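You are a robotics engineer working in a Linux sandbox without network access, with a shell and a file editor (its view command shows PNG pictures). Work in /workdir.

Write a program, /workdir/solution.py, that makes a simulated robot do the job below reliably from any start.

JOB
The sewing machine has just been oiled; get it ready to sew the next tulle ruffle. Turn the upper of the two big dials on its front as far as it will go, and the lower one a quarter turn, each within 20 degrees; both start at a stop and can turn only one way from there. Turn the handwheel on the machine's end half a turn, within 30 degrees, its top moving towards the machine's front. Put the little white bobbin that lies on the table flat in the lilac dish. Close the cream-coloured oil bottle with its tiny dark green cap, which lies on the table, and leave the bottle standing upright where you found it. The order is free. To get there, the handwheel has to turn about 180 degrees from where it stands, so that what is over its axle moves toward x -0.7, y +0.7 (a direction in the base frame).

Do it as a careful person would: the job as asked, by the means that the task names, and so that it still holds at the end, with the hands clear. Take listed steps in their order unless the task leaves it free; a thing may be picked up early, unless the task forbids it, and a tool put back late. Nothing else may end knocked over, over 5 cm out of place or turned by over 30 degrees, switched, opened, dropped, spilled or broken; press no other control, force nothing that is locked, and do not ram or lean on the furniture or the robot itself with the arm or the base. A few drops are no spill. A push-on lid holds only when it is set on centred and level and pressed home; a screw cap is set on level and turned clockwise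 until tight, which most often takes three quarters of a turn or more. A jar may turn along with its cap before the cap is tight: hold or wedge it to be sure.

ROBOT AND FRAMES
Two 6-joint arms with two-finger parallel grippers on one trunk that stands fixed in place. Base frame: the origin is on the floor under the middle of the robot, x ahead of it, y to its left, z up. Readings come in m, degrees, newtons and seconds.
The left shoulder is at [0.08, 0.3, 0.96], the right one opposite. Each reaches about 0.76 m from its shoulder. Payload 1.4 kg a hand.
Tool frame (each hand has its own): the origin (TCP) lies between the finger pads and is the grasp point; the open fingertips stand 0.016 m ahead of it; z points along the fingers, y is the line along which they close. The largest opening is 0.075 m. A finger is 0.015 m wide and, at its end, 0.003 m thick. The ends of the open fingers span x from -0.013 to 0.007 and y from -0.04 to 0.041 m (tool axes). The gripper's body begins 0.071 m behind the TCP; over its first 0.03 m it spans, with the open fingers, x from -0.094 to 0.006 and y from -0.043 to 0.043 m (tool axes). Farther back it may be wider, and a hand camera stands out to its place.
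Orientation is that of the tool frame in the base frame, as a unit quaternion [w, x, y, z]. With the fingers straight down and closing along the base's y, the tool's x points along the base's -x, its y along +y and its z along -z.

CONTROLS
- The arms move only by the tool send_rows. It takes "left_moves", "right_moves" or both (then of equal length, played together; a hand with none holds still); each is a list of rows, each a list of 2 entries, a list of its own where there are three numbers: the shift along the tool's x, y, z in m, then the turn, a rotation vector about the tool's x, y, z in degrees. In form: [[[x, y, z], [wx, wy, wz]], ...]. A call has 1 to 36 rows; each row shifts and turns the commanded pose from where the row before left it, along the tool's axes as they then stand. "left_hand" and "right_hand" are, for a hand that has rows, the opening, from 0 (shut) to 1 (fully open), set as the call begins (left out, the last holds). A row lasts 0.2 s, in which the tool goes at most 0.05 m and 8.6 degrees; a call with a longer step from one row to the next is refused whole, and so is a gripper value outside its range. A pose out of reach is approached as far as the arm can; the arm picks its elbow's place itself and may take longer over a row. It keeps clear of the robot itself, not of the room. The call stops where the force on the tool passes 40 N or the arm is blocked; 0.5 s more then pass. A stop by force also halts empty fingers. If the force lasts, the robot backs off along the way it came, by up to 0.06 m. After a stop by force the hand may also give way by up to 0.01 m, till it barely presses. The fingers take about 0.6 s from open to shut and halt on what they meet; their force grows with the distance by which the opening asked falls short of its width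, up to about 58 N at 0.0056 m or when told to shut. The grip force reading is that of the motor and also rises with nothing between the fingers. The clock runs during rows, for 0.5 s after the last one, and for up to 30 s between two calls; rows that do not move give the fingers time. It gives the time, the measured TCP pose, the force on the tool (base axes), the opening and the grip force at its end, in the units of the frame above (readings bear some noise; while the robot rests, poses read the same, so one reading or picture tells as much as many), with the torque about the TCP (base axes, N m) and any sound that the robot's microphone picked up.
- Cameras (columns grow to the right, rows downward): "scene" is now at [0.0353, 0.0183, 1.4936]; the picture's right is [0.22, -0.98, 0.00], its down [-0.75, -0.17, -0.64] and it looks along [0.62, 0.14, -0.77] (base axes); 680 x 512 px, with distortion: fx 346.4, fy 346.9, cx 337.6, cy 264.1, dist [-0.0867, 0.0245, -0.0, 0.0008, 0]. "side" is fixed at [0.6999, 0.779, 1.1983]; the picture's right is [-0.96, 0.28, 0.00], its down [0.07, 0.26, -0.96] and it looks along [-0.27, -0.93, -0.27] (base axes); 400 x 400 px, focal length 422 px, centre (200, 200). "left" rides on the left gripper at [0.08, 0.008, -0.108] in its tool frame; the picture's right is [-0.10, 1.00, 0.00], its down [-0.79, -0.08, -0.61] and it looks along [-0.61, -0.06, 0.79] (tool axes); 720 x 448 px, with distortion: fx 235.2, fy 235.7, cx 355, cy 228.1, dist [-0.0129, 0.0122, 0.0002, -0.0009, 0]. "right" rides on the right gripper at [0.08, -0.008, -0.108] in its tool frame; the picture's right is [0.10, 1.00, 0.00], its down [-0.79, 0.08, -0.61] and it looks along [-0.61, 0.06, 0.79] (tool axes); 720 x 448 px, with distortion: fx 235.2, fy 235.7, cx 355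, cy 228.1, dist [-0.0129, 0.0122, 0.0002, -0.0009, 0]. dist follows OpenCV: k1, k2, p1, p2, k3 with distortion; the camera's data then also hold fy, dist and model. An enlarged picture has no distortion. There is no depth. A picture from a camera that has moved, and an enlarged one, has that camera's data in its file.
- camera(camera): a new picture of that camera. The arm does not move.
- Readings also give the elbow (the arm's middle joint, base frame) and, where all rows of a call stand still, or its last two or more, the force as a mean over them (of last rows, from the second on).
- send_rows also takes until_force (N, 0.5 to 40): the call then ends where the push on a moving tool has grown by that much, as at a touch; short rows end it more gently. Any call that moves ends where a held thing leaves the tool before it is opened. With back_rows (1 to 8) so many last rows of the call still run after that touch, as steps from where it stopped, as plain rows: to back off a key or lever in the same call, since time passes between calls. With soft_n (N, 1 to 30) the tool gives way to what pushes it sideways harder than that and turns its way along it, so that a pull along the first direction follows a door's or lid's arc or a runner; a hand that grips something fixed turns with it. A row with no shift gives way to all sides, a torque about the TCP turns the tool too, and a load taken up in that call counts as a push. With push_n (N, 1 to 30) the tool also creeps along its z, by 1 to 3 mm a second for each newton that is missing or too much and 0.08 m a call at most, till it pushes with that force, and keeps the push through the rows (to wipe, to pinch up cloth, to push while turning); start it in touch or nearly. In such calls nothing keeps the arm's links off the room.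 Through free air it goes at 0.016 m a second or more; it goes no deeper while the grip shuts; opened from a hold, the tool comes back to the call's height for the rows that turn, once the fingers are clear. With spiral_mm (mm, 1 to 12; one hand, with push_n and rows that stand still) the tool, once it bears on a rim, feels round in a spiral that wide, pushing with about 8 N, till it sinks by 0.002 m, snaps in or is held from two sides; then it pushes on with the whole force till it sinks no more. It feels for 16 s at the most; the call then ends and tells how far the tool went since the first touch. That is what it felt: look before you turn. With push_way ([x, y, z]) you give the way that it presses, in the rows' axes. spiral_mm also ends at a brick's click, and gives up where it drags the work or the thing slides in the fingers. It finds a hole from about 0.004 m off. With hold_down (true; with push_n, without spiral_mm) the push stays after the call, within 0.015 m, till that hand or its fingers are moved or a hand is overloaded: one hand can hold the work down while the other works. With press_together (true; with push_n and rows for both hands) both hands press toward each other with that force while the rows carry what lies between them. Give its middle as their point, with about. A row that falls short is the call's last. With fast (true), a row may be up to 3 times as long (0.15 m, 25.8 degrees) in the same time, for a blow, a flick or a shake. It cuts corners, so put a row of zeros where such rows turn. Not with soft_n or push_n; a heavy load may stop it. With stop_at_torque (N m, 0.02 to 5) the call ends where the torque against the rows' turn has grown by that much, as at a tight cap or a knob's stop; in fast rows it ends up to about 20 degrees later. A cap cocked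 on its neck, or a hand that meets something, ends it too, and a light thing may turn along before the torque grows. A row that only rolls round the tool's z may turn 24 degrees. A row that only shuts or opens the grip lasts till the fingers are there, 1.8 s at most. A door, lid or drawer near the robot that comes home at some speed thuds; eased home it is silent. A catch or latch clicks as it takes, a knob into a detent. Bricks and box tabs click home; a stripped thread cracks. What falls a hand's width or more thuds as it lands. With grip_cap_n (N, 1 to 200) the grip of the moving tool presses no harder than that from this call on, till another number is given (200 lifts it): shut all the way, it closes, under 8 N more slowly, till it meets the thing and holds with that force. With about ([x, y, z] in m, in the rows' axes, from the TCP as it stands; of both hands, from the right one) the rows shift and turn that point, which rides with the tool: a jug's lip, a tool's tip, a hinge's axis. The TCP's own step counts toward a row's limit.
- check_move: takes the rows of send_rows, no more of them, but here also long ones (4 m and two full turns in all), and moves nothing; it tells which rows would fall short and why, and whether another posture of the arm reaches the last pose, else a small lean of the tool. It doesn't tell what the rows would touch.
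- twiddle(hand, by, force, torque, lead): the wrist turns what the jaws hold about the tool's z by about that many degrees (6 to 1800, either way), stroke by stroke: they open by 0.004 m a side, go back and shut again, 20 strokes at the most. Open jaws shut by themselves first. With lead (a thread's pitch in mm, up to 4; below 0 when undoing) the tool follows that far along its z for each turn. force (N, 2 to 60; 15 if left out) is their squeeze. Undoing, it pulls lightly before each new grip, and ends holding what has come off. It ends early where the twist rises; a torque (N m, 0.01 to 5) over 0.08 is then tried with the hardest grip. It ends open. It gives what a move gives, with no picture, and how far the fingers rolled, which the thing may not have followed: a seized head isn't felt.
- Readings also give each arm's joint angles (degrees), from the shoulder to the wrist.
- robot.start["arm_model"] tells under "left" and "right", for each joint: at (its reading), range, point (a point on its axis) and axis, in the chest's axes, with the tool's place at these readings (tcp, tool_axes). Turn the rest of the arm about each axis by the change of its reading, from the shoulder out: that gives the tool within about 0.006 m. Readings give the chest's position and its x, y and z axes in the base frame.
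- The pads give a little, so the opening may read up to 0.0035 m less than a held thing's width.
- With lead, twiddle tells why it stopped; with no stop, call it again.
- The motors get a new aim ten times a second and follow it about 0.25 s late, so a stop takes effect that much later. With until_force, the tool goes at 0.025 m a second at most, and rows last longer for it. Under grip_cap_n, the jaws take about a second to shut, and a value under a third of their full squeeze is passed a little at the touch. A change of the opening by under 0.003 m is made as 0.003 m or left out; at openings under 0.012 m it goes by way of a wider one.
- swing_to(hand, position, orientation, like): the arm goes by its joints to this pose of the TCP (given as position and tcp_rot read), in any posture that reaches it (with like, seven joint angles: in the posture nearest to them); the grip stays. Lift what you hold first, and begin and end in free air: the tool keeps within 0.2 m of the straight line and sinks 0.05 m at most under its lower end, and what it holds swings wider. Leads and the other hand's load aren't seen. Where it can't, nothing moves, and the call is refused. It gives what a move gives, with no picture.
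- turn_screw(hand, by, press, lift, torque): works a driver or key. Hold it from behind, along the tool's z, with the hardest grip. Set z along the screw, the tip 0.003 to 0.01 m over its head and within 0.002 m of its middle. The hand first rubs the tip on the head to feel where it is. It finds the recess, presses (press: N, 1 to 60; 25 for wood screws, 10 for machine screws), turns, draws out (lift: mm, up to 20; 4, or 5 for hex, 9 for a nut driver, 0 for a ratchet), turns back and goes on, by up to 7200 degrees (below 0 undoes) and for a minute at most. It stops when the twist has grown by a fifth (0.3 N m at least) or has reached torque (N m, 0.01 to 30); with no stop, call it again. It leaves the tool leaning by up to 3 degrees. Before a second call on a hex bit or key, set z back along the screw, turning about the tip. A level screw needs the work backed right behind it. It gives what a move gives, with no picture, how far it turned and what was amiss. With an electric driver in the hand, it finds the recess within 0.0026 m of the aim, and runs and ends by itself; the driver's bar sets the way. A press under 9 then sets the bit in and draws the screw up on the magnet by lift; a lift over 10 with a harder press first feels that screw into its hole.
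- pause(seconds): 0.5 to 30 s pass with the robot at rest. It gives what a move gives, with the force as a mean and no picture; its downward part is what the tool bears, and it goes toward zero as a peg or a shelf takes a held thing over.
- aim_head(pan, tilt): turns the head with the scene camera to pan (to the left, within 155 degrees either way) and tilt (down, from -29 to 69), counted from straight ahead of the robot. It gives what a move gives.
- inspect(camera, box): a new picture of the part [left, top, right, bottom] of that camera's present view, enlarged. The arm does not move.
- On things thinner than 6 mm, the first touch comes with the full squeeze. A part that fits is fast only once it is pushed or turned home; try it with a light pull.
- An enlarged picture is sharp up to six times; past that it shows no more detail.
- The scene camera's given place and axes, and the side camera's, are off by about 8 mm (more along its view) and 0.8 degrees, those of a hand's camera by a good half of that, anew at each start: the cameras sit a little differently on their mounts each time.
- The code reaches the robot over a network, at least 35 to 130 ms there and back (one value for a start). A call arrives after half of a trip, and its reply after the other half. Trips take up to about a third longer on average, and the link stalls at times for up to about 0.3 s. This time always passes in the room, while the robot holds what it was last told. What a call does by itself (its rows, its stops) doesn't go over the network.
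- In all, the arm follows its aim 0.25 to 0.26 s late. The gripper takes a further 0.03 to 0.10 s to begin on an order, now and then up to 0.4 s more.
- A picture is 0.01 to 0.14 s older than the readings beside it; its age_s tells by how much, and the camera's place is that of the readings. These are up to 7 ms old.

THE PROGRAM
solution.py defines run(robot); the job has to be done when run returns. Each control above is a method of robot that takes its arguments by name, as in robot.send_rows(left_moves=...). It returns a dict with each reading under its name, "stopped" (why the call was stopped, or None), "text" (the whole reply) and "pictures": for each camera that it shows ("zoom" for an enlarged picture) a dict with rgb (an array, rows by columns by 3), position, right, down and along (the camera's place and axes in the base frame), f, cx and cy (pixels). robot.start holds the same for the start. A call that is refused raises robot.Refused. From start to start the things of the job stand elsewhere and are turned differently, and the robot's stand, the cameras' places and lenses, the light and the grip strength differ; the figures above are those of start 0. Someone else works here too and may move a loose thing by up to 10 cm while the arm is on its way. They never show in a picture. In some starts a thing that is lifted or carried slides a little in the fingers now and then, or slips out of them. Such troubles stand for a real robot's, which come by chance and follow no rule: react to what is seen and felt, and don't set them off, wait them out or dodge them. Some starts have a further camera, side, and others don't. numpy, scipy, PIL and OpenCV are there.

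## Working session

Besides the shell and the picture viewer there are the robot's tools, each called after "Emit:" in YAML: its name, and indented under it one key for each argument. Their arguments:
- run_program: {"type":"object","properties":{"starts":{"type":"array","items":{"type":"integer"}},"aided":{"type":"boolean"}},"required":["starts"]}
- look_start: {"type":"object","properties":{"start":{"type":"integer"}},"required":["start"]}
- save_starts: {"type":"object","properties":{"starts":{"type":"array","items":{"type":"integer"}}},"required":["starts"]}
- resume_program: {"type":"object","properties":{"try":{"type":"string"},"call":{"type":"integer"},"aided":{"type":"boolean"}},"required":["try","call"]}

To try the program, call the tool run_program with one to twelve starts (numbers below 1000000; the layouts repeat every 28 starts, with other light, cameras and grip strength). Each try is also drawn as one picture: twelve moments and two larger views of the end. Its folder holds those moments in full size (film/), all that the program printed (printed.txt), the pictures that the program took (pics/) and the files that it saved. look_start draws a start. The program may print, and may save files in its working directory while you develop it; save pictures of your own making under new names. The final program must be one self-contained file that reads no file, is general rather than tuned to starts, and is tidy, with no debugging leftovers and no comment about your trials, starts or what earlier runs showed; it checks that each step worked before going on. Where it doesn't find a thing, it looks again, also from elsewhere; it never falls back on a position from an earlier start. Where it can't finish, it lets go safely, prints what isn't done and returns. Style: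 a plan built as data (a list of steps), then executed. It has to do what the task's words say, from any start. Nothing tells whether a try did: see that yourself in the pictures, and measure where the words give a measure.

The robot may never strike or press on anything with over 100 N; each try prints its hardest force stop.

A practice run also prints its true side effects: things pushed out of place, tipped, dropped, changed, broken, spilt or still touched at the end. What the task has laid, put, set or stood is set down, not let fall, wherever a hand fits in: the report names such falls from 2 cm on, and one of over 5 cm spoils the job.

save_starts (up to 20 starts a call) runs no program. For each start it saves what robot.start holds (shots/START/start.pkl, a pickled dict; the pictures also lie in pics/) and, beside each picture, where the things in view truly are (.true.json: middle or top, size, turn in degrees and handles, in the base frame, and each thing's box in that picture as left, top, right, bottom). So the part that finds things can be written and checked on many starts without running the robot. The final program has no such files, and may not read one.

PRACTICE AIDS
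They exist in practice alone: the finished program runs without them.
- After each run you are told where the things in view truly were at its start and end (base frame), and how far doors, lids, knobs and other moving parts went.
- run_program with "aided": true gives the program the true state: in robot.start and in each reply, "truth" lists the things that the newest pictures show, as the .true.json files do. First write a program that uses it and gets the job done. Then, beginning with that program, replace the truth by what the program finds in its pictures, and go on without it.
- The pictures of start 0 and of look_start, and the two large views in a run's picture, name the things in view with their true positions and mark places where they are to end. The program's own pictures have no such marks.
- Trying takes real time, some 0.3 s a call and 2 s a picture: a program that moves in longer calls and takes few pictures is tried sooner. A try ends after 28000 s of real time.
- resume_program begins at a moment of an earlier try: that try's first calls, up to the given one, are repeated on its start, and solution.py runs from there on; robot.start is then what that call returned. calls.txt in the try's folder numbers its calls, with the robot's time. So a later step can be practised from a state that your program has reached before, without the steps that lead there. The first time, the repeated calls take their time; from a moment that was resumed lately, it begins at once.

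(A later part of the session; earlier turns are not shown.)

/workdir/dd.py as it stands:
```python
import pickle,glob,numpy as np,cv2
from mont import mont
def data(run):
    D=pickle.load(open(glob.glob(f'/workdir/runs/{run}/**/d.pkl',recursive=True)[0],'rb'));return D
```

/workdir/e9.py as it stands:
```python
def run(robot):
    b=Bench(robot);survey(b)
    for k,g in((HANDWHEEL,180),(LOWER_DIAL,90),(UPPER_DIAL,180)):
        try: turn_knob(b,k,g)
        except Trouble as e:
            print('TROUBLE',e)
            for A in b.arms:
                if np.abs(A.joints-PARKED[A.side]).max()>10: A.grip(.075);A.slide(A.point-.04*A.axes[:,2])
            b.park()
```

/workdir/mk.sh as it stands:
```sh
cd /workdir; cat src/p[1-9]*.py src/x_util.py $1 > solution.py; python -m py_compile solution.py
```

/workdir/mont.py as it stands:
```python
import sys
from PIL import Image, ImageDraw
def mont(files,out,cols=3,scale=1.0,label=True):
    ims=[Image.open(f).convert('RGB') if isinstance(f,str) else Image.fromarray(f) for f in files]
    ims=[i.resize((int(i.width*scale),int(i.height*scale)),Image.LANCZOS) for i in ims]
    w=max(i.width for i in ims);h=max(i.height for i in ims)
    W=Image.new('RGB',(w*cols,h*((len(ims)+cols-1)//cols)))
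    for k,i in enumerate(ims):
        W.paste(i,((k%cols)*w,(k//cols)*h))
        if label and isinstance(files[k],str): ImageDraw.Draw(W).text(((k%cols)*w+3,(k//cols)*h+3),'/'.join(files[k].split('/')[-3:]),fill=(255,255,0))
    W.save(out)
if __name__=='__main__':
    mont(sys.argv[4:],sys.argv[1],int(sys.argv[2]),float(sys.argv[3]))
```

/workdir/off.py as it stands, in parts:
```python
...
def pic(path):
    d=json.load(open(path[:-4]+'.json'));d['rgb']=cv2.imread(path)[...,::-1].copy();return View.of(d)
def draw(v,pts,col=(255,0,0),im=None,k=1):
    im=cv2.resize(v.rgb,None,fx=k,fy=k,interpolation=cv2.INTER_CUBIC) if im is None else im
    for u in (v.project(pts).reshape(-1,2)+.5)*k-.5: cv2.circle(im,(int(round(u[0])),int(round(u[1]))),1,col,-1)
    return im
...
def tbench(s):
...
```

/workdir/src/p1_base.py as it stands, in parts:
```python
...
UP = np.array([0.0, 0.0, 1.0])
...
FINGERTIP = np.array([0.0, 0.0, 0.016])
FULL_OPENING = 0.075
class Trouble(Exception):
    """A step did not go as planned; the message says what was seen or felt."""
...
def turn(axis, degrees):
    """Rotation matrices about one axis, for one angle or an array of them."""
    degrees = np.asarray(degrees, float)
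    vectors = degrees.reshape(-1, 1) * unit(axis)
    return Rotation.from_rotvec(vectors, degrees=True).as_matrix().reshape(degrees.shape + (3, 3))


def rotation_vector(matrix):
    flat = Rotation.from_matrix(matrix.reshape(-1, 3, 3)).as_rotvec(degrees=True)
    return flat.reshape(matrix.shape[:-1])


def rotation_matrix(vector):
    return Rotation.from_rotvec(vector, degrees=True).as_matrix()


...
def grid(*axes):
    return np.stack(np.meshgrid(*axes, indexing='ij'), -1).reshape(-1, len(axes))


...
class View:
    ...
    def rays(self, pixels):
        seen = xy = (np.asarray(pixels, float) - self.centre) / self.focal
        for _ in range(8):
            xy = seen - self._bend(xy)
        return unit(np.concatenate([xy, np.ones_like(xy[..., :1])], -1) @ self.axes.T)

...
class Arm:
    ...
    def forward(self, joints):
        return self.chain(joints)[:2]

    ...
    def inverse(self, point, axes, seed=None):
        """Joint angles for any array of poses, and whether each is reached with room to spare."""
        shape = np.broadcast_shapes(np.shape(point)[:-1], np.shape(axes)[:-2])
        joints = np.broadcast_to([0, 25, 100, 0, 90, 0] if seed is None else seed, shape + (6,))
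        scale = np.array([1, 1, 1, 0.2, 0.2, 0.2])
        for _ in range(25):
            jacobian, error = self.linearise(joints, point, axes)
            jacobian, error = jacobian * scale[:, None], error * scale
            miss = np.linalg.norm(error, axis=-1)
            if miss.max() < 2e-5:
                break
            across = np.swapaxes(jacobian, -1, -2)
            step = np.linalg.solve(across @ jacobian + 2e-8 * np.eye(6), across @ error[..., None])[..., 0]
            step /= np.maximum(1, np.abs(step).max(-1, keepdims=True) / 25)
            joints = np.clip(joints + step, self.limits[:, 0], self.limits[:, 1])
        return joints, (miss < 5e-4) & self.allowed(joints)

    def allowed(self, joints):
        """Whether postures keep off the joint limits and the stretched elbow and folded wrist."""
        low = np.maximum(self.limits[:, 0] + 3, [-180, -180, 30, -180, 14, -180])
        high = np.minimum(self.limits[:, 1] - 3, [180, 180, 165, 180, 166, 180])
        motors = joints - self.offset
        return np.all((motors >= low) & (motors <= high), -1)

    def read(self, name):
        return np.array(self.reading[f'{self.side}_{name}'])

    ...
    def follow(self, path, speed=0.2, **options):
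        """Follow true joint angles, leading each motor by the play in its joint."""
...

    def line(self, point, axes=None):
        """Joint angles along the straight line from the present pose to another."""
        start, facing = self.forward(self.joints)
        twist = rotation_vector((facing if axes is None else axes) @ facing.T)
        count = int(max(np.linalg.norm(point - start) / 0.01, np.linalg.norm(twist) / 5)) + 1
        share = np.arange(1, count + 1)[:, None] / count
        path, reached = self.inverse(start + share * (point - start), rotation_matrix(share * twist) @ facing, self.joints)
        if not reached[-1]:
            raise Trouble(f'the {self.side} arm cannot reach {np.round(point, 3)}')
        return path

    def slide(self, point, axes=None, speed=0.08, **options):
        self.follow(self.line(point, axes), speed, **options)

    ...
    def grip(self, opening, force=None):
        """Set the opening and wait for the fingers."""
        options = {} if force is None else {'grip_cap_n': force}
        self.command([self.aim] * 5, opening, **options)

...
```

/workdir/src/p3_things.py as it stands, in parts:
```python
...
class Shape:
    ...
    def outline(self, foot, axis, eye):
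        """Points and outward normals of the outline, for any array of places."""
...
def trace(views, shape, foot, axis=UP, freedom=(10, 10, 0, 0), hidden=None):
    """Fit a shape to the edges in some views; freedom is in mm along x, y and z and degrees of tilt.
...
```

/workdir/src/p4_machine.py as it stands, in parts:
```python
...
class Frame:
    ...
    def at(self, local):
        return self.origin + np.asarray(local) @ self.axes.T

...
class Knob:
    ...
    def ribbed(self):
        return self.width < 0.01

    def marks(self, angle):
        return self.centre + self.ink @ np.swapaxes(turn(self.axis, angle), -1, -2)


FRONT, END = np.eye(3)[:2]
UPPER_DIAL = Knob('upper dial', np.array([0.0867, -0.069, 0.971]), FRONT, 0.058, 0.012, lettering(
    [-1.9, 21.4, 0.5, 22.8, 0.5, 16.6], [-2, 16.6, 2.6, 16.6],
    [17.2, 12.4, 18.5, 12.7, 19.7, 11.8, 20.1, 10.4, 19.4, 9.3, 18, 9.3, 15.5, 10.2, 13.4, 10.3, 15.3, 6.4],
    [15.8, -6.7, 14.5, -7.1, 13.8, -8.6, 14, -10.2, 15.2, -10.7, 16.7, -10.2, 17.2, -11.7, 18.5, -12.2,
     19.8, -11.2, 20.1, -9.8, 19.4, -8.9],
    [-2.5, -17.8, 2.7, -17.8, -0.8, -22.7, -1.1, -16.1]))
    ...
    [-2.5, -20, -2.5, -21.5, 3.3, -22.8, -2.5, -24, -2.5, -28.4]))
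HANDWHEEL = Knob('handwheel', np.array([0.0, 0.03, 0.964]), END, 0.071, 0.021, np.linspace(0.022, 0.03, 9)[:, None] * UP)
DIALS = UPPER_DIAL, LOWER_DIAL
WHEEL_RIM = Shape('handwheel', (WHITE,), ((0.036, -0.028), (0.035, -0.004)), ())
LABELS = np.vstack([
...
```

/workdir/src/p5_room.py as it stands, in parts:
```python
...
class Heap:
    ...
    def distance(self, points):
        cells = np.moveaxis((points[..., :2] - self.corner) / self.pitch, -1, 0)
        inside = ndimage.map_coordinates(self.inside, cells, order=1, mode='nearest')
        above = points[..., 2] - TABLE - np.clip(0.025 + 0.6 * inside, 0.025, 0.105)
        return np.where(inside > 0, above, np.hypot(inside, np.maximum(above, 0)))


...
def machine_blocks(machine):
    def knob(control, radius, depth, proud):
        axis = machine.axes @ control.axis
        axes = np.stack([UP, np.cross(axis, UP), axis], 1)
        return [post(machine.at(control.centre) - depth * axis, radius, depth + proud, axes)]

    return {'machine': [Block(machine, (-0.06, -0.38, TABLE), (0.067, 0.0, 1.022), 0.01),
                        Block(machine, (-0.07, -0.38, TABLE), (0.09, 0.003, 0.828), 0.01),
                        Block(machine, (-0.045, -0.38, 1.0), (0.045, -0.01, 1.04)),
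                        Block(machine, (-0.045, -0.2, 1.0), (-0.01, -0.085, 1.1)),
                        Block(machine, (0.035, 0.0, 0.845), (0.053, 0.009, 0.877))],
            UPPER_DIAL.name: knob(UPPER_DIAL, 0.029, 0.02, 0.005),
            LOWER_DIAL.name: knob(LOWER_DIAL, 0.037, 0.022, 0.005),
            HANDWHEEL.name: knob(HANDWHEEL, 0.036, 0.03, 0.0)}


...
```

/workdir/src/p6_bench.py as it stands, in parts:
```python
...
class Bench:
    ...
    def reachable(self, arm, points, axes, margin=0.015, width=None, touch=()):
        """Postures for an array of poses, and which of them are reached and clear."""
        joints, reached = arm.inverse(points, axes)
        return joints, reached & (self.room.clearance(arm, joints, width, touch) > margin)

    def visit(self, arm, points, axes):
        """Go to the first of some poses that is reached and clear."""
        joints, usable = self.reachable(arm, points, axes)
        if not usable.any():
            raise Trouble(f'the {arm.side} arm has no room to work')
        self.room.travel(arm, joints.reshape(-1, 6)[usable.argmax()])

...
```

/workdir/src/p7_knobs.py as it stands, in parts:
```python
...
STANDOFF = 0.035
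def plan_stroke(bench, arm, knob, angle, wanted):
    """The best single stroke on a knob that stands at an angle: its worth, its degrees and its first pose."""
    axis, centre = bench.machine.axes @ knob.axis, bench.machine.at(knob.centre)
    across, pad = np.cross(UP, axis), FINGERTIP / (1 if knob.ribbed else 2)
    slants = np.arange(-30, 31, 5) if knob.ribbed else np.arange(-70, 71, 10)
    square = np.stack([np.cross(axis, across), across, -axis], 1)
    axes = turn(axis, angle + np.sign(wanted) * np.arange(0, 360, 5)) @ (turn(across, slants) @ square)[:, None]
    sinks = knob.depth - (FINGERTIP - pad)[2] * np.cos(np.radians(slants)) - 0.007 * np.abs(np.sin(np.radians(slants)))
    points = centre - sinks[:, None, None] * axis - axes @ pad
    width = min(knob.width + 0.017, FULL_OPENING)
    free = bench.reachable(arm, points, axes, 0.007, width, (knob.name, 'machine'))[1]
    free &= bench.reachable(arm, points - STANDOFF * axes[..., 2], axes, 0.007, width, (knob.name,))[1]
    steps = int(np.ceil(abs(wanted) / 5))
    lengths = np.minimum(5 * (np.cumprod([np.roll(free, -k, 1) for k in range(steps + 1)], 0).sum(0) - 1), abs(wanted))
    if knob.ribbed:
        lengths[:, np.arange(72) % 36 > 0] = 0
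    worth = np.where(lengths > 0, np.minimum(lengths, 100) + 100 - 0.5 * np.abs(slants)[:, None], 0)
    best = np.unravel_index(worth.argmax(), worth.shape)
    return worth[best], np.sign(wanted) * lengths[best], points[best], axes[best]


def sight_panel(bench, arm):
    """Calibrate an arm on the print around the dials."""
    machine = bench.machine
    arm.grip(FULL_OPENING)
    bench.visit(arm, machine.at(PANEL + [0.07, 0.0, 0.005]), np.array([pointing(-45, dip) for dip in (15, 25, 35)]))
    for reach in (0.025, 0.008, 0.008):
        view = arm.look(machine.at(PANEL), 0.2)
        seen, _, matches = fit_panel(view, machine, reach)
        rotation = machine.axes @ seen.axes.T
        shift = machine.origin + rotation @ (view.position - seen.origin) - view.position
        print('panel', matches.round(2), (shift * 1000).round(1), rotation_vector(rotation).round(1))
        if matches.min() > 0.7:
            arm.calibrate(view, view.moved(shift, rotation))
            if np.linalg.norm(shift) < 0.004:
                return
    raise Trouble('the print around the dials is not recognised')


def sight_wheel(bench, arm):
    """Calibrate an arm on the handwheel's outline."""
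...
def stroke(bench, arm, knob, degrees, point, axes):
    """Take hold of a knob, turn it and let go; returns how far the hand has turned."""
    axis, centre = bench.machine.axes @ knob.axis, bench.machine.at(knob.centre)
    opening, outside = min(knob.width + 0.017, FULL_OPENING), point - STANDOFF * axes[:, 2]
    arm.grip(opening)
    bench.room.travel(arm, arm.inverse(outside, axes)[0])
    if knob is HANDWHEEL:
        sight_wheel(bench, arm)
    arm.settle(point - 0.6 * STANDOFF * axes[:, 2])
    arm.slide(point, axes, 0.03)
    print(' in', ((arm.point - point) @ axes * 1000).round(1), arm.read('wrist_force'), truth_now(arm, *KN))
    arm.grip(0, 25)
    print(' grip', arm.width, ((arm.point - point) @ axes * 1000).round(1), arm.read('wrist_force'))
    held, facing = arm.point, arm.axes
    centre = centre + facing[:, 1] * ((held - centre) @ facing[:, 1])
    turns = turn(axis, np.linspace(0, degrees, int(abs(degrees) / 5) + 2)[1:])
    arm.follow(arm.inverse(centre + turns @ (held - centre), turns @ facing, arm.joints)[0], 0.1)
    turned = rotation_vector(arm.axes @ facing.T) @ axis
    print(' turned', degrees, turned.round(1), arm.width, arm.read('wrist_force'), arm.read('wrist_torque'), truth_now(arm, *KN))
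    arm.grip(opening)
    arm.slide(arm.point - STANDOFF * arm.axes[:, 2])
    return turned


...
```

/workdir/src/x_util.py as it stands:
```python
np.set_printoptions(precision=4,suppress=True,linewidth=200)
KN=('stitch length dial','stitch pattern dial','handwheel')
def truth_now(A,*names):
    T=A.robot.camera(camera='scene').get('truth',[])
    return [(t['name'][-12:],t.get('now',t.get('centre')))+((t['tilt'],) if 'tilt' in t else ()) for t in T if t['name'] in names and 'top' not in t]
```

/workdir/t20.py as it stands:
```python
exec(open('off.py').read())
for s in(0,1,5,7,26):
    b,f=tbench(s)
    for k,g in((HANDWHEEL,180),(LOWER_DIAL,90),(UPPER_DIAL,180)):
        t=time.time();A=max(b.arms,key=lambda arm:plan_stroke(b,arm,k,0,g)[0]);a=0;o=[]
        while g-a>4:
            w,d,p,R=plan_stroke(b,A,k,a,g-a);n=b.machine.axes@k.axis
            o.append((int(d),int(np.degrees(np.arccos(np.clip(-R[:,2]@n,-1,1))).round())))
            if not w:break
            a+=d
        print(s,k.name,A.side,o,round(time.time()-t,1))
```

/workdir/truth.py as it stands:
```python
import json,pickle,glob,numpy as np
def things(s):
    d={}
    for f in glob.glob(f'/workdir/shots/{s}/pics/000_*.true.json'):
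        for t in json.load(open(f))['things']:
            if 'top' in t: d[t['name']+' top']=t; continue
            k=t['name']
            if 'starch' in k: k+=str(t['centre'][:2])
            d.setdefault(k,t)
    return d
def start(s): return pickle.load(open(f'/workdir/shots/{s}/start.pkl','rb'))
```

```bash
cd /workdir; python - <<'E'
p=open('src/p7_knobs.py').read()
a=p.index("    across, pad = ");b=p.index("def sight_panel")
p=p[:a]+'''    across, pad = np.cross(UP, axis), FINGERTIP / (1 if knob.ribbed else 2)
    leans = grid(np.arange(-14, 15, 7), np.arange(-24, 25, 6), [0]) if knob.ribbed else grid([0], np.arange(-70, 71, 10), [0])
    leaning = rotation_matrix(leans)
    square = np.stack([np.cross(axis, across), across, -axis], 1)
    axes = turn(axis, angle + np.sign(wanted) * np.arange(0, 360, 5)) @ (square @ leaning)[:, None]
    sinks = knob.depth - np.abs(leaning[:, 2]) @ (FINGERTIP - pad + [0.007, knob.width / 2, 0])
    points = centre - sinks[:, None, None] * axis - axes @ pad
    free = bench.reachable(arm, points, axes, 0.007, knob.opening, (knob.name, 'machine'))[1]
    free &= bench.reachable(arm, points - STANDOFF * axes[..., 2], axes, 0.007, knob.opening, (knob.name,))[1]
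    steps = int(np.ceil(abs(wanted) / 5))
    lengths = np.minimum(5 * (np.cumprod([np.roll(free, -k, 1) for k in range(steps + 1)], 0).sum(0) - 1), abs(wanted))
    if knob.ribbed:
        lengths[:, np.arange(72) % 36 > 0] = 0
    strain = np.linalg.norm(leans, axis=1, keepdims=True) ** 2 / (12 if knob.ribbed else 200)
    worth = np.where(lengths > 0, np.minimum(lengths, 100) + 100 - strain, 0)
    best = np.unravel_index(worth.argmax(), worth.shape)
    return worth[best], np.sign(wanted) * lengths[best], points[best], axes[best]


'''+p[b:]
p=p.replace("opening, outside = min(knob.width + 0.017, FULL_OPENING), point","outside = point").replace("grip(opening)","grip(knob.opening)")
open('src/p7_knobs.py','w').write(p)
p=open('src/p4_machine.py').read()
p=p.replace('''        return self.width < 0.01
''','''        return self.width < 0.01

    @property
    def opening(self):
        return 0.02 if self.ribbed else FULL_OPENING
''')
open('src/p4_machine.py','w').write(p)
p=open('src/p5_room.py').read()
p=p.replace("np.clip(0.025 + 0.6 * inside, 0.025, 0.105)","np.clip(0.015 + 0.6 * inside, 0.015, 0.105)")
open('src/p5_room.py','w').write(p)
E
python t20.py; sh mk.sh e9.py
```

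```text
0 handwheel right [(35, 50), (35, 50), (35, 50), (35, 50), (35, 50), (5, 40)] 2.4
0 lower dial left [(30, 18), (60, 15)] 3.6
0 upper dial left [(135, 0), (45, 0)] 1.2
1 handwheel left [(75, 50), (75, 50), (30, 50)] 1.5
1 lower dial left [(90, 18)] 2.8
1 upper dial left [(180, 0)] 0.9
5 handwheel left [(70, 50), (70, 50), (40, 50)] 1.5
5 lower dial left [(90, 18)] 2.7
5 upper dial left [(180, 0)] 0.9
7 handwheel left [(75, 50), (75, 50), (30, 50)] 1.5
7 lower dial left [(90, 18)] 2.7
7 upper dial left [(180, 0)] 0.9
26 handwheel right [(90, 50), (90, 50)] 1.2
26 lower dial left [(90, 18)] 2.7
26 upper dial left [(180, 0)] 0.9
```

Emit:
run_program:
  starts: [0,5]
  aided: true

```text
start 0: the program ran to its end; ended at 321 s after 190 calls; force stops 0; side effects: none; picture: runs/016_start0/film.png
truly, at the start (base frame, m): stitch length dial middle [0.772, 0.103, 0.971], turned to 0.0 degrees (shut 0.0, open 180.0); stitch pattern dial middle [0.77, 0.101, 0.873], turned to 0.0 degrees (shut 0.0, open 180.0); handwheel middle [0.769, -0.012, 0.964], turned to 0.0 degrees (shut 0.0, open 360.0); wound bobbin middle [0.441, 0.151, 0.756], turned -2.0 degrees; lilac dish top [0.396, 0.071, 0.754], turned -142.0 degrees; machine oil bottle middle [0.493, -0.135, 0.818], turned 40.0 degrees; starch spray bottle middle [0.627, -0.172, 0.865], turned 173.0 degrees; lilac dish middle [0.396, 0.071, 0.761], turned -142.0 degrees; starch spray trigger middle [0.63, -0.15, 0.94], turned to -0.0 degrees (shut 0.0, open 22.0); gathered tulle ruffle middle [0.681, 0.338, 0.78], its own corners [[0.586, 0.308, 0.751], [0.715, 0.427, 0.786], [0.722, 0.435, 0.812], [0.605, 0.328, 0.816]], 44% lying open; starch spray bottle middle [0.709, -0.169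, 0.865], turned 177.0 degrees; starch spray trigger middle [0.71, -0.148, 0.94], turned to -0.0 degrees (shut 0.0, open 22.0); sewing machine plug middle [0.272, 0.06, 0.668], turned -45.0 degrees; oil bottle cap middle [0.665, -0.085, 0.757], turned -135.0 degrees; flowered saucer middle [0.639, 0.029, 0.764], turned -135.0 degrees; power switch middle [0.746, 0.027, 0.861], turned to 14.0 degrees (shut -14.0, open 14.0)
truly, at the end (base frame, m): stitch length dial middle [0.772, 0.103, 0.971], turned to 180.0 degrees (shut 0.0, open 180.0); stitch pattern dial middle [0.77, 0.101, 0.873], turned to 90.0 degrees (shut 0.0, open 180.0); handwheel middle [0.769, -0.012, 0.964], turned to 194.8 degrees (shut 0.0, open 360.0); wound bobbin middle [0.441, 0.151, 0.756], turned -2.0 degrees; lilac dish top [0.396, 0.071, 0.754], turned -142.0 degrees; machine oil bottle middle [0.493, -0.135, 0.818], turned 40.0 degrees; starch spray trigger middle [0.627, -0.149, 0.94], turned to -0.0 degrees (shut 0.0, open 22.0); starch spray bottle middle [0.626, -0.171, 0.865], turned 176.0 degrees; starch spray trigger middle [0.71, -0.148, 0.94], turned to -0.0 degrees (shut 0.0, open 22.0); starch spray bottle middle [0.709, -0.169, 0.865], turned 177.0 degrees
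truly, parts that move: stitch length dial turns from 0 (shut) to 180 (open) degrees: 0 at the start, 0 to 180 on the way, 180 at the end; stitch pattern dial turns from 0 (shut) to 180 (open) degrees: 0 at the start, 0 to 90 on the way, 90 at the end; handwheel turns from 0 (shut) to 360 (open) degrees: 0 at the start, 0 to 199.8 on the way, 194.8 at the end; starch spray trigger turns from 0 (shut) to 22 (open) degrees: -0 at the start, -0 to -0 on the way, -0 at the end; starch spray trigger turns from 0 (shut) to 22 (open) degrees: -0 at the start, -0 to -0 on the way, -0 at the end; power switch turns from -14 (shut) to 14 (open) degrees: 14 at the start, 14 to 14 on the way, 14 at the end; bobbin winder slides from 0 (shut) to 8 (open) mm: 0 at the start, 0 to 0 on the way, 0 at the end; winder shaft turns from 0 (shut) to 360 (open) degrees: -0 at the start, -0 to -0 on the way, -0 at the end
9]
wheel [0.2 0.7 0.9] 0.7666666666666667
 in [ 0.1 -4.3 -0.3] [-8.5 -3.5 -0.3] [(' length dial', 0.0), ('pattern dial', 0.0), ('handwheel', 190.4)]
 grip 0.0732 [ 0.1 -5.3 -0.1] [-8.3 -4.1  0. ]
 turned 4.269506995166807 4.0 0.0732 [ 6.4  2.6 -0.1] [-0.07  0.23  0.06] [(' length dial', 0.0), ('pattern dial', 0.0), ('handwheel', 194.2)]
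panel [0.88 0.99 1.  ] [ 12.5  -1.9 -10.7] [-0.1 -0.1 -1. ]
panel [0.89 1.   1.  ] [ 0.8  0.7 -0.1] [ 0.1  0.4 -0.4]
lower dial left 91.66666666666667 20.0 [ 0.8327 -0.5141 -0.2058] [-0.1615  0.1302 -0.9783]
 in [-3.3  0.3 -1.5] [-5.6  1.   1.6] [(' length dial', 0.0), ('pattern dial', 0.0), ('handwheel', 194.8)]
 grip 0.0076 [-4.4  0.5 -0.9] [-3.7  0.9  2.2]
 turned 20.0 21.4 0.0073 [5.1 1.2 2.5] [ 0.09  0.   -0.06] [(' length dial', 0.0), ('pattern dial', 20.4), ('handwheel', 194.8)]
lower dial left 113.66666666666667 30.0 [ 0.837  -0.5401 -0.0884] [-0.2624 -0.2543 -0.9309]
 in [-2.2 -1.5 -0.9] [-17.9   2.8   5.1] [(' length dial', 0.0), ('pattern dial', 20.2), ('handwheel', 194.8)]
 grip 0.0076 [-2.9  0.8 -0.4] [-1.8  1.1  1.2]
 turned 30.0 31.0 0.0075 [-7.6  2.8  2.7] [-0.02 -0.02 -0.07] [(' length dial', 0.0), ('pattern dial', 52.2), ('handwheel', 194.8)]
lower dial left 125.61822059940718 37.61822059940719 [ 0.799  -0.5878  0.1269] [-0.4117 -0.6885 -0.5971]
 in [-2.  -1.4 -2.1] [-10.3   1.6   3. ] [(' length dial', 0.0), ('pattern dial', 52.2), ('handwheel', 194.8)]
 grip 0.0069 [-3.2  1.1 -1.6] [-4.9  1.6  2. ]
 turned 37.61822059940719 37.1 0.0069 [ 5.7 -0.4 -3.4] [ 0.08 -0.09 -0.04] [(' length dial', 0.0), ('pattern dial', 89.4), ('handwheel', 194.8)]
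panel [0.88 1.   1.  ] [-2.1  4.  -0. ] [0.1 0.2 0.2]
panel [0.88 1.   1.  ] [-0.6  0.2  0.3] [0.1 0.1 0.1]
upper dial left 200.0 110.0 [ 0.6959 -0.7181  0.    ] [0.6508 0.6307 0.4226]
 in [ 0.8  2.1 -0.8] [-7.5  0.9  1.7] [(' length dial', 0.0), ('pattern dial', 90.0), ('handwheel', 194.8)]
 grip 0.0565 [ 0.2 -2.7 -0.1] [-3.5  0.2  1.1]
 turned 110.0 111.2 0.0565 [-1.3  1.1  1.5] [ 0.05 -0.09  0.46] [(' length dial', 109.7), ('pattern dial', 90.0), ('handwheel', 194.8)]
upper dial left 168.77909569533918 68.77909569533918 [ 0.6959 -0.7181 -0.    ] [0.6572 0.6368 0.4032]
 in [ 2.2  3.6 -0.5] [-8.6  1.2  2.1] [(' length dial', 110.0), ('pattern dial', 90.0), ('handwheel', 194.8)]
 grip 0.055 [-1.1 -3.6  0. ] [-5.4 -0.1 -0.1]
 turned 68.77909569533918 68.2 0.055 [-5.8  0.8  0.2] [ 0.07 -0.01  0.21] [(' length dial', 179.9), ('pattern dial', 90.0), ('handwheel', 194.8)]

start 5: the program ran to its end; ended at 209 s after 113 calls; force stops 1, the hardest at 40 N; side effects: none; picture: runs/016_start5/film.png
truly, at the start (base frame, m): stitch length dial middle [0.666, 0.138, 0.971], turned to 0.0 degrees (shut 0.0, open 180.0); stitch pattern dial middle [0.664, 0.137, 0.873], turned to 0.0 degrees (shut 0.0, open 180.0); handwheel middle [0.663, 0.024, 0.964], turned to 0.0 degrees (shut 0.0, open 360.0); wound bobbin middle [0.322, 0.037, 0.756], turned -128.0 degrees; lilac dish top [0.238, 0.144, 0.754], turned 122.0 degrees; machine oil bottle middle [0.396, -0.091, 0.818], turned 149.0 degrees; starch spray bottle middle [0.521, -0.136, 0.865], turned 173.0 degrees; gathered tulle ruffle middle [0.575, 0.373, 0.78], its own corners [[0.48, 0.344, 0.751], [0.609, 0.463, 0.786], [0.616, 0.47, 0.812], [0.499, 0.363, 0.816]], 44% lying open; starch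 spray trigger middle [0.524, -0.115, 0.94], turned to -0.0 degrees (shut 0.0, open 22.0); lilac dish middle [0.238, 0.144, 0.761], turned 122.0 degrees; starch spray bottle middle [0.603, -0.134, 0.865], turned 177.0 degrees; starch spray trigger middle [0.604, -0.112, 0.94], turned to -0.0 degrees (shut 0.0, open 22.0); flowered saucer middle [0.533, 0.064, 0.764], turned -135.0 degrees; oil bottle cap middle [0.559, -0.049, 0.757], turned -135.0 degrees; power switch middle [0.64, 0.063, 0.861], turned to 14.0 degrees (shut -14.0, open 14.0); bobbin winder middle [0.676, 0.085, 1.029], slid to 0.0 (shut 0.0, open 0.008)
truly, at the end (base frame, m): stitch length dial middle [0.666, 0.138, 0.971], turned to 118.5 degrees (shut 0.0, open 180.0); stitch pattern dial middle [0.664, 0.137, 0.873], turned to 89.4 degrees (shut 0.0, open 180.0); handwheel middle [0.663, 0.024, 0.964], turned to 194.8 degrees (shut 0.0, open 360.0); wound bobbin middle [0.322, 0.037, 0.756], turned -128.0 degrees; lilac dish top [0.238, 0.144, 0.754], turned 122.0 degrees; machine oil bottle middle [0.396, -0.091, 0.818], turned 149.0 degrees; starch spray trigger middle [0.524, -0.115, 0.94], turned to -0.0 degrees (shut 0.0, open 22.0); starch spray bottle middle [0.521, -0.136, 0.865], turned 173.0 degrees; starch spray trigger middle [0.604, -0.112, 0.94], turned to -0.0 degrees (shut 0.0, open 22.0); tulle roll middle [0.509, -0.707, 1.22], turned -135.0 degrees; starch spray bottle middle [0.603, -0.134, 0.865], turned 177.0 degrees; gathered tulle ruffle middle [0.575, 0.373, 0.78], its own corners [[0.48, 0.343, 0.751], [0.609, 0.463, 0.786], [0.616, 0.47, 0.811], [0.499, 0.363, 0.816]], 44% lying open
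truly, parts that move: stitch length dial turns from 0 (shut) to 180 (open) degrees: 0 at the start, 0 to 126.8 on the way, 118.5 at the end; stitch pattern dial turns from 0 (shut) to 180 (open) degrees: 0 at the start, 0 to 90.1 on the way, 89.4 at the end; handwheel turns from 0 (shut) to 360 (open) degrees: 0 at the start, 0 to 194.8 on the way, 194.8 at the end; starch spray trigger turns from 0 (shut) to 22 (open) degrees: -0 at the start, -0 to -0 on the way, -0 at the end; starch spray trigger turns from 0 (shut) to 22 (open) degrees: -0 at the start, -0 to -0 on the way, -0 at the end; power switch turns from -14 (shut) to 14 (open) degrees: 14 at the start, 14 to 14 on the way, 14 at the end; bobbin winder slides from 0 (shut) to 8 (open) mm: 0 at the start, 0 to 0 on the way, 0 at the end; winder shaft turns from 0 (shut) to 360 (open) degrees: -0 at the start, -0 to -0 on the way, -0 at the end
handwheel left 152.5 65.0 [ 0.837   0.0777 -0.5417] [0.2139 0.8647 0.4545]
wheel [15.1  2.6  6.7] 0.8666666666666667
 in [-1.9 -2.8 -0.4] [-7.2  4.4 -0.6] [(' length dial', 0.0), ('pattern dial', 0.0), ('handwheel', 0.6)]
 grip 0.0738 [-2.  -3.2 -0.1] [-4.6  0.4  0.7]
 turned 65.0 63.1 0.0738 [-10.8   6.6   2.7] [ 0.48 -0.26  0.02] [(' length dial', 0.0), ('pattern dial', 0.0), ('handwheel', 64.0)]
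handwheel left 157.5 70.0 [ 0.8239  0.0905 -0.5594] [0.2249 0.8539 0.4694]
wheel [-0.4  0.1  1.2] 0.9
 in [-2.5 -5.1  1.1] [-9.8  6.5 -1.1] [(' length dial', 0.0), ('pattern dial', 0.0), ('handwheel', 68.3)]
 grip 0.0738 [-2.4 -5.4  1.1] [-1.1 -1.7  1.1]
 turned 70.0 68.1 0.0738 [-7.8  3.8  1.1] [ 0.38 -0.22  0.1 ] [(' length dial', 0.0), ('pattern dial', 0.0), ('handwheel', 136.4)]
handwheel left 136.26116366822765 48.76116366822765 [ 0.8109  0.1034 -0.576 ] [0.2359 0.8431 0.4834]
wheel [ 0.5 -0.2 -0.6] 0.8666666666666667
 in [-2.4 -5.2  0. ] [-9.1  6.2 -2.4] [(' length dial', 0.0), ('pattern dial', 0.0), ('handwheel', 145.4)]
 grip 0.0735 [-2.2 -5.8  0.4] [-4.1  0.9 -0.5]
 turned 48.76116366822765 48.1 0.0732 [ 2.8 -0.9  3.5] [ 0.15 -0.01 -0.16] [(' length dial', 0.0), ('pattern dial', 0.0), ('handwheel', 192.7)]
panel [0.84 1.   0.98] [-17.   -7.2  -0.5] [-1.3  2.4 -0.6]
panel [0.85 1.   0.93] [ 0.1 -0.1  0.3] [0. 0. 0.]
lower dial left 161.66666666666666 90.0 [ 0.8443 -0.4948 -0.2058] [-0.1644  0.1264 -0.9783]
 in [ 0.1 -0.  -7.1] [-13.2   4.5   4. ] [(' length dial', 0.0), ('pattern dial', 0.0), ('handwheel', 194.8)]
 grip 0.0074 [ 1.1  0.7 -5.6] [-11.6   3.4   4.1]
 turned 90.0 90.7 0.0074 [-9.5  3.   0.9] [ 0.04 -0.15  0.02] [(' length dial', 0.0), ('pattern dial', 90.1), ('handwheel', 194.8)]
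panel [0.86 1.   1.  ] [ 0.  -0.8  0.1] [-0.2  0.   0.1]
upper dial left 200.0 180.0 [ 0.7123 -0.7019  0.    ] [0.6595 0.6693 0.342 ]
 in [-0.2  1.7 -1.7] [-4.3  2.   2.1] [(' length dial', 0.0), ('pattern dial', 88.8), ('handwheel', 194.8)]
 grip 0.0561 [-2.4 -4.6 -1.3] [-3.8  0.9  1.9]
TROUBLE the left arm was stopped (stopped in row 31 (left hand): the force on the tool passed its limit at 40 N (the readings are from after the stop); the commanded pose is now the measured one)
```

```bash
cd /workdir; head -30 runs/016_start0/printed.txt | cut -c1-170; tail -12 runs/016_start5/calls.txt | cut -c1-300; ls runs/016_start5/film
```

```text
handwheel right 127.0 35.0 [ 0.9555  0.1148 -0.2717] [-0.0216  0.9459  0.3237]
wheel [10.7 14.5  7.1] 0.8
 in [ 2.6 -1.4 -1.3] [-9.6 -3.8  0.6] [(' length dial', 0.0), ('pattern dial', 0.0), ('handwheel', 0.1)]
 grip 0.0741 [ 2.2 -1.6 -1. ] [-5.9 -2.1  1.4]
 turned 35.0 34.2 0.0741 [-14.1  -4.9   1.7] [ 0.06  0.03 -0.03] [(' length dial', 0.0), ('pattern dial', 0.0), ('handwheel', 34.7)]
handwheel right 127.0 35.0 [ 0.9529  0.1174 -0.2795] [-0.0185  0.9427  0.3331]
wheel [-1.1 -2.3  1.7] 0.9
 in [-3.1 -3.4  0.9] [-8.6 -3.4 -0.5] [(' length dial', 0.0), ('pattern dial', 0.0), ('handwheel', 53.2)]
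 grip 0.0731 [-3.1 -4.3  1.1] [-9.4 -3.9  0.3]
 turned 35.0 33.8 0.0731 [-11.3  -4.7   1.9] [0.09 0.06 0.07] [(' length dial', 0.0), ('pattern dial', 0.0), ('handwheel', 87.2)]
handwheel right 127.0 35.0 [ 0.9487  0.1219 -0.2919] [-0.0134  0.9374  0.3479]
wheel [-0.5  0.1 -0.4] 0.8
 in [ 3.4 -2.9 -1.1] [-9.4 -3.3  0.1] [(' length dial', 0.0), ('pattern dial', 0.0), ('handwheel', 88.7)]
 grip 0.0742 [ 3.4 -3.1 -1.1] [-9.7 -3.4  0. ]
 turned 35.0 34.3 0.0742 [-17.6  -7.2   2.9] [0.04 0.05 0.02] [(' length dial', 0.0), ('pattern dial', 0.0), ('handwheel', 123.4)]
handwheel right 127.5 40.0 [ 0.9533 -0.0601 -0.2959] [0.1375 0.9589 0.2483]
wheel [4.3 2.1 0.8] 0.6666666666666666
 in [ 3.  -2.5 -1.2] [-9.7 -4.1 -0.4] [(' length dial', 0.0), ('pattern dial', 0.0), ('handwheel', 124.3)]
 grip 0.0733 [ 3.  -3.3 -1.3] [-10.8  -4.5  -0.3]
 turned 40.0 39.2 0.0726 [-18.7  -8.5   1.9] [ 0.12  0.01 -0.05] [(' length dial', 0.0), ('pattern dial', 0.0), ('handwheel', 162.8)]
handwheel right 127.0 35.0 [ 0.9602  0.1099 -0.2567] [-0.0272  0.9517  0.3059]
wheel [-4.4 -3.2 -0.4] 0.8
 in [ 3.5 -2.8 -0.8] [-11.2  -3.5  -0.5] [(' length dial', 0.0), ('pattern dial', 0.0), ('handwheel', 164.2)]
 grip 0.0736 [ 3.6 -3.4 -0.6] [-10.   -3.5   0.3]
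 turned 35.0 34.3 0.0732 [-17.3  -6.4   1.8] [ 0.15 -0.03 -0.08] [(' length dial', 0.0), ('pattern dial', 0.0), ('handwheel', 198.8)]
handwheel right 96.26950699516681 4.269506995166807 [ 0.9579  0.1123 -0.2642] [-0.0244  0.9488  0.3149]
wheel [0.2 0.7 0.9] 0.7666666666666667
 in [ 0.1 -4.3 -0.3] [-8.5 -3.5 -0.3] [(' length dial', 0.0), ('pattern dial', 0.0), ('handwheel', 190.4)]
 grip 0.0732 [ 0.1 -5.3 -0.1] [-8.3 -4.1  0. ]
 turned 4.269506995166807 4.0 0.0732 [ 6.4  2.6 -0.1] [-0.07  0.23  0.06] [(' length dial', 0.0), ('pattern dial', 0.0), ('handwheel', 194.2)]
102 178.1 s send_rows
103 179.3 s send_rows
104 180.6 s send_rows
105 182.4 s send_rows
106 182.5 s camera
107 185.4 s send_rows
108 193.2 s send_rows
109 199.9 s send_rows
110 200.8 s swing_to
111 202.6 s send_rows
112 204.2 s send_rows
113 208.5 s send_rows
00_0s.png
01_14s.png
02_42s.png
03_52s.png
04_66s.png
05_79s.png
06_98s.png
07_112s.png
08_137s.png
09_152s.png
10_183s.png
11_209s.png
```

View /workdir/runs/016_start5/film.png

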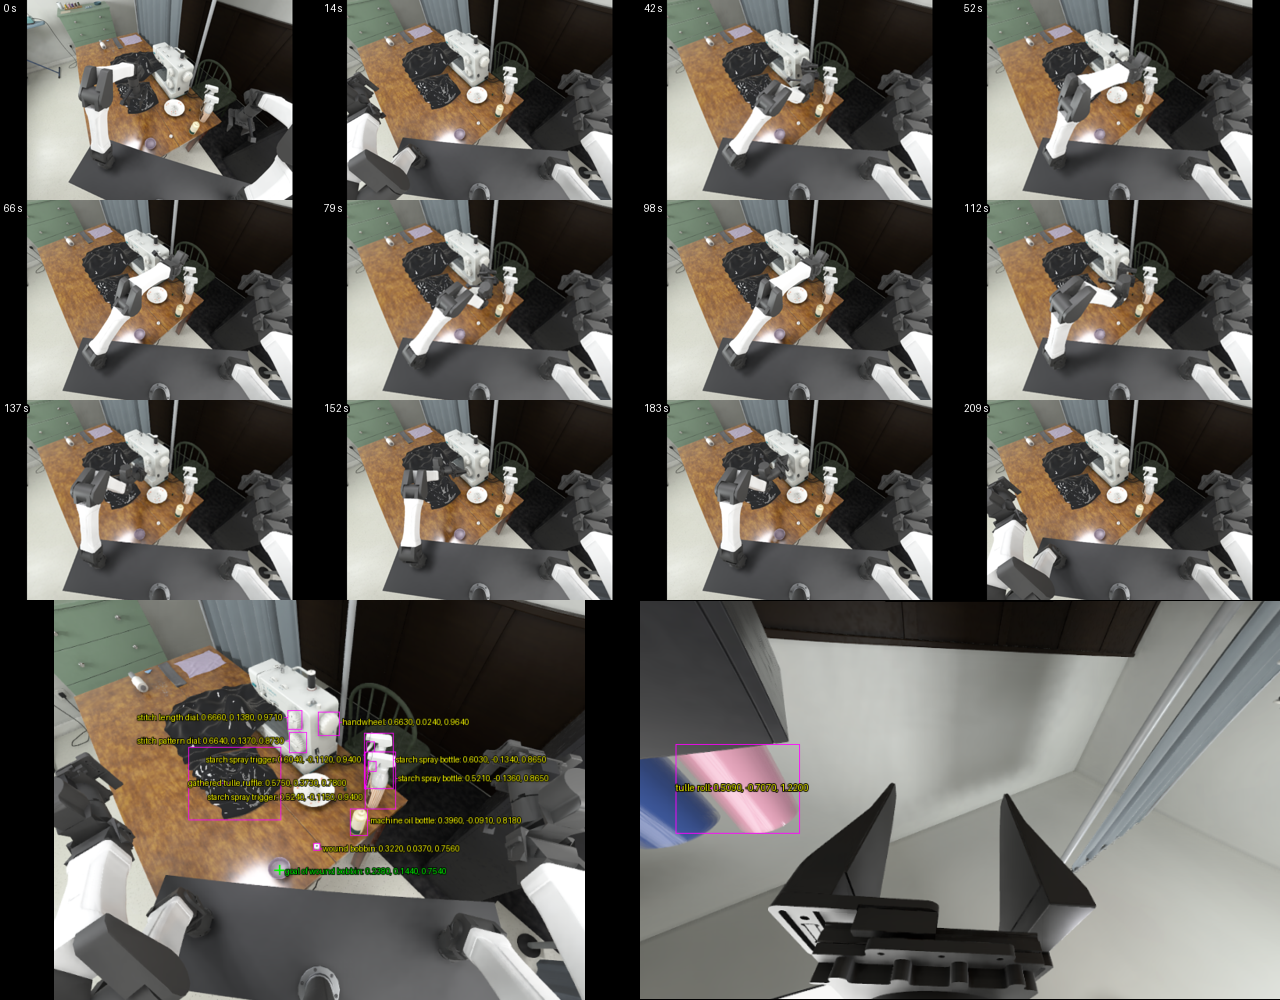

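```bash
cd /workdir; cat > t22.py <<'E'
exec(open('off.py').read())
b,f=tbench(5);A=b.arms[0];k=UPPER_DIAL
w,d,p,R=plan_stroke(b,A,k,0,180);q=A.inverse(p,R)[0];n=b.machine.axes@k.axis;c=b.machine.at(k.centre)
T=turn(n,np.arange(0,181,15));Q,ok=A.inverse(c+T@(p-c),T@R,q);print(np.c_[Q.round(),ok])
E
python t22.py; ls runs/016_start0/pics/*zoom.png | tr '\n' ' '; echo; ls runs/016_start5/pics/*zoom.png | tr '\n' ' '
```

```text
[[   8.   46.  105.  -61.   53. -110.    1.]
 [   8.   44.  105.  -60.   53.  -95.    1.]
 [   8.   43.  105.  -58.   53.  -80.    1.]
 [   8.   41.  104.  -56.   53.  -65.    1.]
 [   7.   41.  103.  -53.   52.  -50.    1.]
 [   7.   40.  101.  -51.   52.  -35.    1.]
 [   6.   41.   99.  -49.   51.  -20.    1.]
 [   5.   42.   96.  -48.   50.   -5.    1.]
 [   4.   43.   94.  -47.   49.   10.    1.]
 [   3.   45.   91.  -46.   48.   25.    1.]
 [   2.   47.   89.  -46.   47.   40.    1.]
 [   1.   49.   87.  -47.   46.   55.    1.]
 [   2.   72.   85.  -67.   47. -118.    0.]]
runs/016_start0/pics/005_zoom.png runs/016_start0/pics/010_zoom.png runs/016_start0/pics/013_zoom.png runs/016_start0/pics/014_zoom.png runs/016_start0/pics/015_zoom.png runs/016_start0/pics/016_zoom.png runs/016_start0/pics/017_zoom.png runs/016_start0/pics/025_zoom.png runs/016_start0/pics/046_zoom.png runs/016_start0/pics/062_zoom.png runs/016_start0/pics/076_zoom.png runs/016_start0/pics/098_zoom.png runs/016_start0/pics/114_zoom.png runs/016_start0/pics/133_zoom.png runs/016_start0/pics/134_zoom.png runs/016_start0/pics/179_zoom.png runs/016_start0/pics/180_zoom.png 
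runs/016_start5/pics/005_zoom.png runs/016_start5/pics/010_zoom.png runs/016_start5/pics/013_zoom.png runs/016_start5/pics/014_zoom.png runs/016_start5/pics/015_zoom.png runs/016_start5/pics/016_zoom.png runs/016_start5/pics/017_zoom.png runs/016_start5/pics/025_zoom.png runs/016_start5/pics/041_zoom.png runs/016_start5/pics/066_zoom.png runs/016_start5/pics/092_zoom.png runs/016_start5/pics/093_zoom.png runs/016_start5/pics/119_zoom.png 
```

```bash
cd /workdir; python mont.py /tmp/m.png 2 0.9 runs/016_start0/pics/025_zoom.png runs/016_start0/pics/062_zoom.png runs/016_start5/pics/025_zoom.png runs/016_start5/pics/066_zoom.png
```

```text
(no output)
```

View /tmp/m.png

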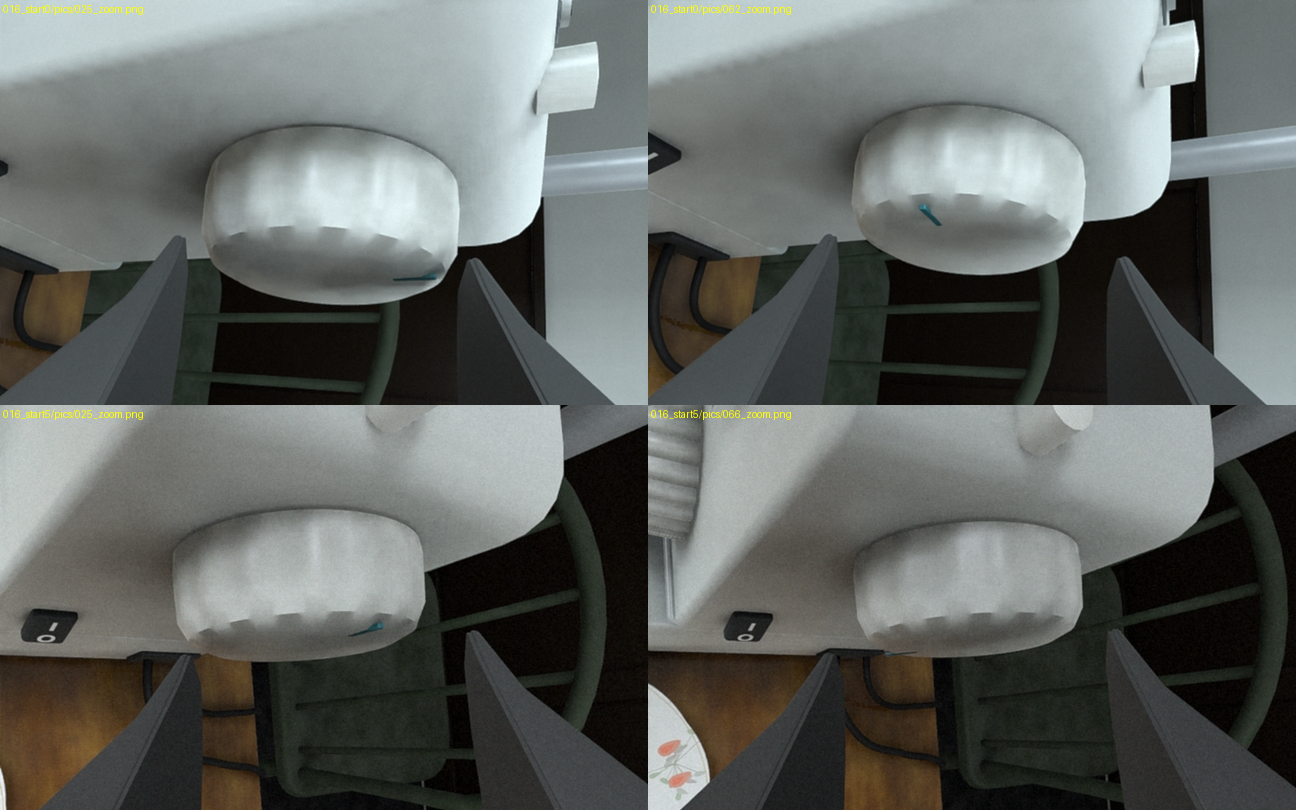

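```bash
cd /workdir; python - <<'E'
p=open('src/p1_base.py').read()
a=p.index("    def allowed(self");b=p.index("    def read(self")
p=p[:a]+'''    def allowed(self, joints, slack=0.0):
        """Whether postures keep off the joint limits and the stretched elbow and folded wrist."""
        low = np.maximum(self.limits[:, 0] + 3, [-180, -180, 30, -180, 14, -180])
        high = np.minimum(self.limits[:, 1] - 3, [180, 180, 165, 180, 166, 180])
        motors = joints - self.offset
        return np.all((motors >= low - slack) & (motors <= high + slack), -1)

'''+p[b:]
p=p.replace("joints = np.clip(joints + step, self.limits[:, 0], self.limits[:, 1])","joints = np.clip(joints + step, *(self.limits.T + self.offset))")
a=p.index("    def line(self");b=p.index("    def slide(self")
p=p[:a]+'''    def trail(self, points, axes):
        """Joint angles along a run of close poses, each solved from the one before."""
        path = [self.joints]
        for point, facing in zip(points, axes):
            joints, _ = self.inverse(point, facing, path[-1])
            if (np.linalg.norm(self.forward(joints)[0] - point) > 0.003 or np.abs(joints - path[-1]).max() > 25
                    or not self.allowed(joints, slack=10)):
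                raise Trouble(f'the {self.side} arm cannot reach {np.round(point, 3)}')
            path.append(joints)
        return np.array(path[1:])

    def line(self, point, axes=None):
        """Joint angles along the straight line from the present pose to another."""
        start, facing = self.forward(self.joints)
        twist = rotation_vector((facing if axes is None else axes) @ facing.T)
        count = int(max(np.linalg.norm(point - start) / 0.01, np.linalg.norm(twist) / 5)) + 1
        share = np.arange(1, count + 1)[:, None] / count
        return self.trail(start + share * (point - start), rotation_matrix(share * twist) @ facing)

'''+p[b:]
open('src/p1_base.py','w').write(p)
p=open('src/p4_machine.py').read()
p=p.replace("((0.036, -0.028), (0.035, -0.004))","((0.036, -0.028), (0.037, -0.008), (0.034, -0.002))").replace("END, 0.071,","END, 0.074,")
p=p.replace("knob(HANDWHEEL","knob(HANDWHEEL")
open('src/p4_machine.py','w').write(p)
p=open('src/p5_room.py').read()
p=p.replace("knob(HANDWHEEL, 0.036,","knob(HANDWHEEL, 0.037,")
open('src/p5_room.py','w').write(p)
p=open('src/p7_knobs.py').read()
p=p.replace("arm.follow(arm.inverse(centre + turns @ (held - centre), turns @ facing, arm.joints)[0], 0.1)","arm.follow(arm.trail(centre + turns @ (held - centre), turns @ facing), 0.1)")
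p=p.replace("    steps = int(np.ceil(abs(wanted) / 5))\n","    steps = min(int(np.ceil(abs(wanted) / 5)), 19)\n").replace("np.minimum(lengths, 100) + 100","lengths + 100")
p=p.replace('''        sight_panel(bench, arm)
    while''','''        sight_panel(bench, arm)
    else:
        _, _, point, axes = plan_stroke(bench, arm, knob, angle, goal - angle)
        bench.visit(arm, point - np.array([[0.07], [0.09], [0.05]]) * axes[:, 2] + 0.025 * bench.machine.axes[:, 0], axes)
        sight_wheel(bench, arm)
        sight_wheel(bench, arm)
    while''')
p=p.replace("    if knob is HANDWHEEL:\n        sight_wheel(bench, arm)\n","    if knob is HANDWHEEL:\n        print(' out', truth_now(arm, *KN));sight_wheel(bench, arm)\n")
open('src/p7_knobs.py','w').write(p)
E
cat > src/x_util.py <<'E'
np.set_printoptions(precision=4,suppress=True,linewidth=200)
KN=('stitch length dial','stitch pattern dial','handwheel','starch spray bottle')
def truth_now(A,*names):
    T=A.robot.camera(camera='scene').get('truth',[])
    return [t['now'] if 'now' in t else (t['centre'],t['yaw'],t['tilt']) for n in names for t in T if t['name']==n and 'top' not in t]
E
cat > t23.py <<'E'
exec(open('off.py').read())
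from mont import mont
ims=[]
for r,s in(('016_start0',0),('016_start5',5)):
  b,f=tbench(s);M=b.machine;c=M.at(HANDWHEEL.centre);n=M.axes@END
  for k in(25,62 if s==0 else 66):
    v=pic(f'runs/{r}/pics/{k:03d}_zoom.png');x=v.position+v.axes[:,2]*.17;x=v.position+v.rays(v.size*[.5,.5])*.17+.015*n
    for i in range(3): x,_,sh=trace([v],WHEEL_RIM,x,n,(10,10,10,0));print(r,k,np.linalg.norm(x-v.position).round(4),sh)
    ims.append(draw(v,WHEEL_RIM.outline(x,n,v.position)[0]))
mont(ims,'/tmp/m.png',2,.8)
E
python t23.py
```

```text
016_start0 25 0.1555 0.8666666666666667
016_start0 25 0.1553 0.9
016_start0 25 0.156 0.8
016_start0 62 0.1713 0.8666666666666667
016_start0 62 0.1716 0.8333333333333334
016_start0 62 0.1713 0.8333333333333334
016_start5 25 0.165 0.8
016_start5 25 0.165 0.8
016_start5 25 0.1651 0.8
016_start5 66 0.1795 0.8
016_start5 66 0.1799 0.8
016_start5 66 0.1796 0.8
```

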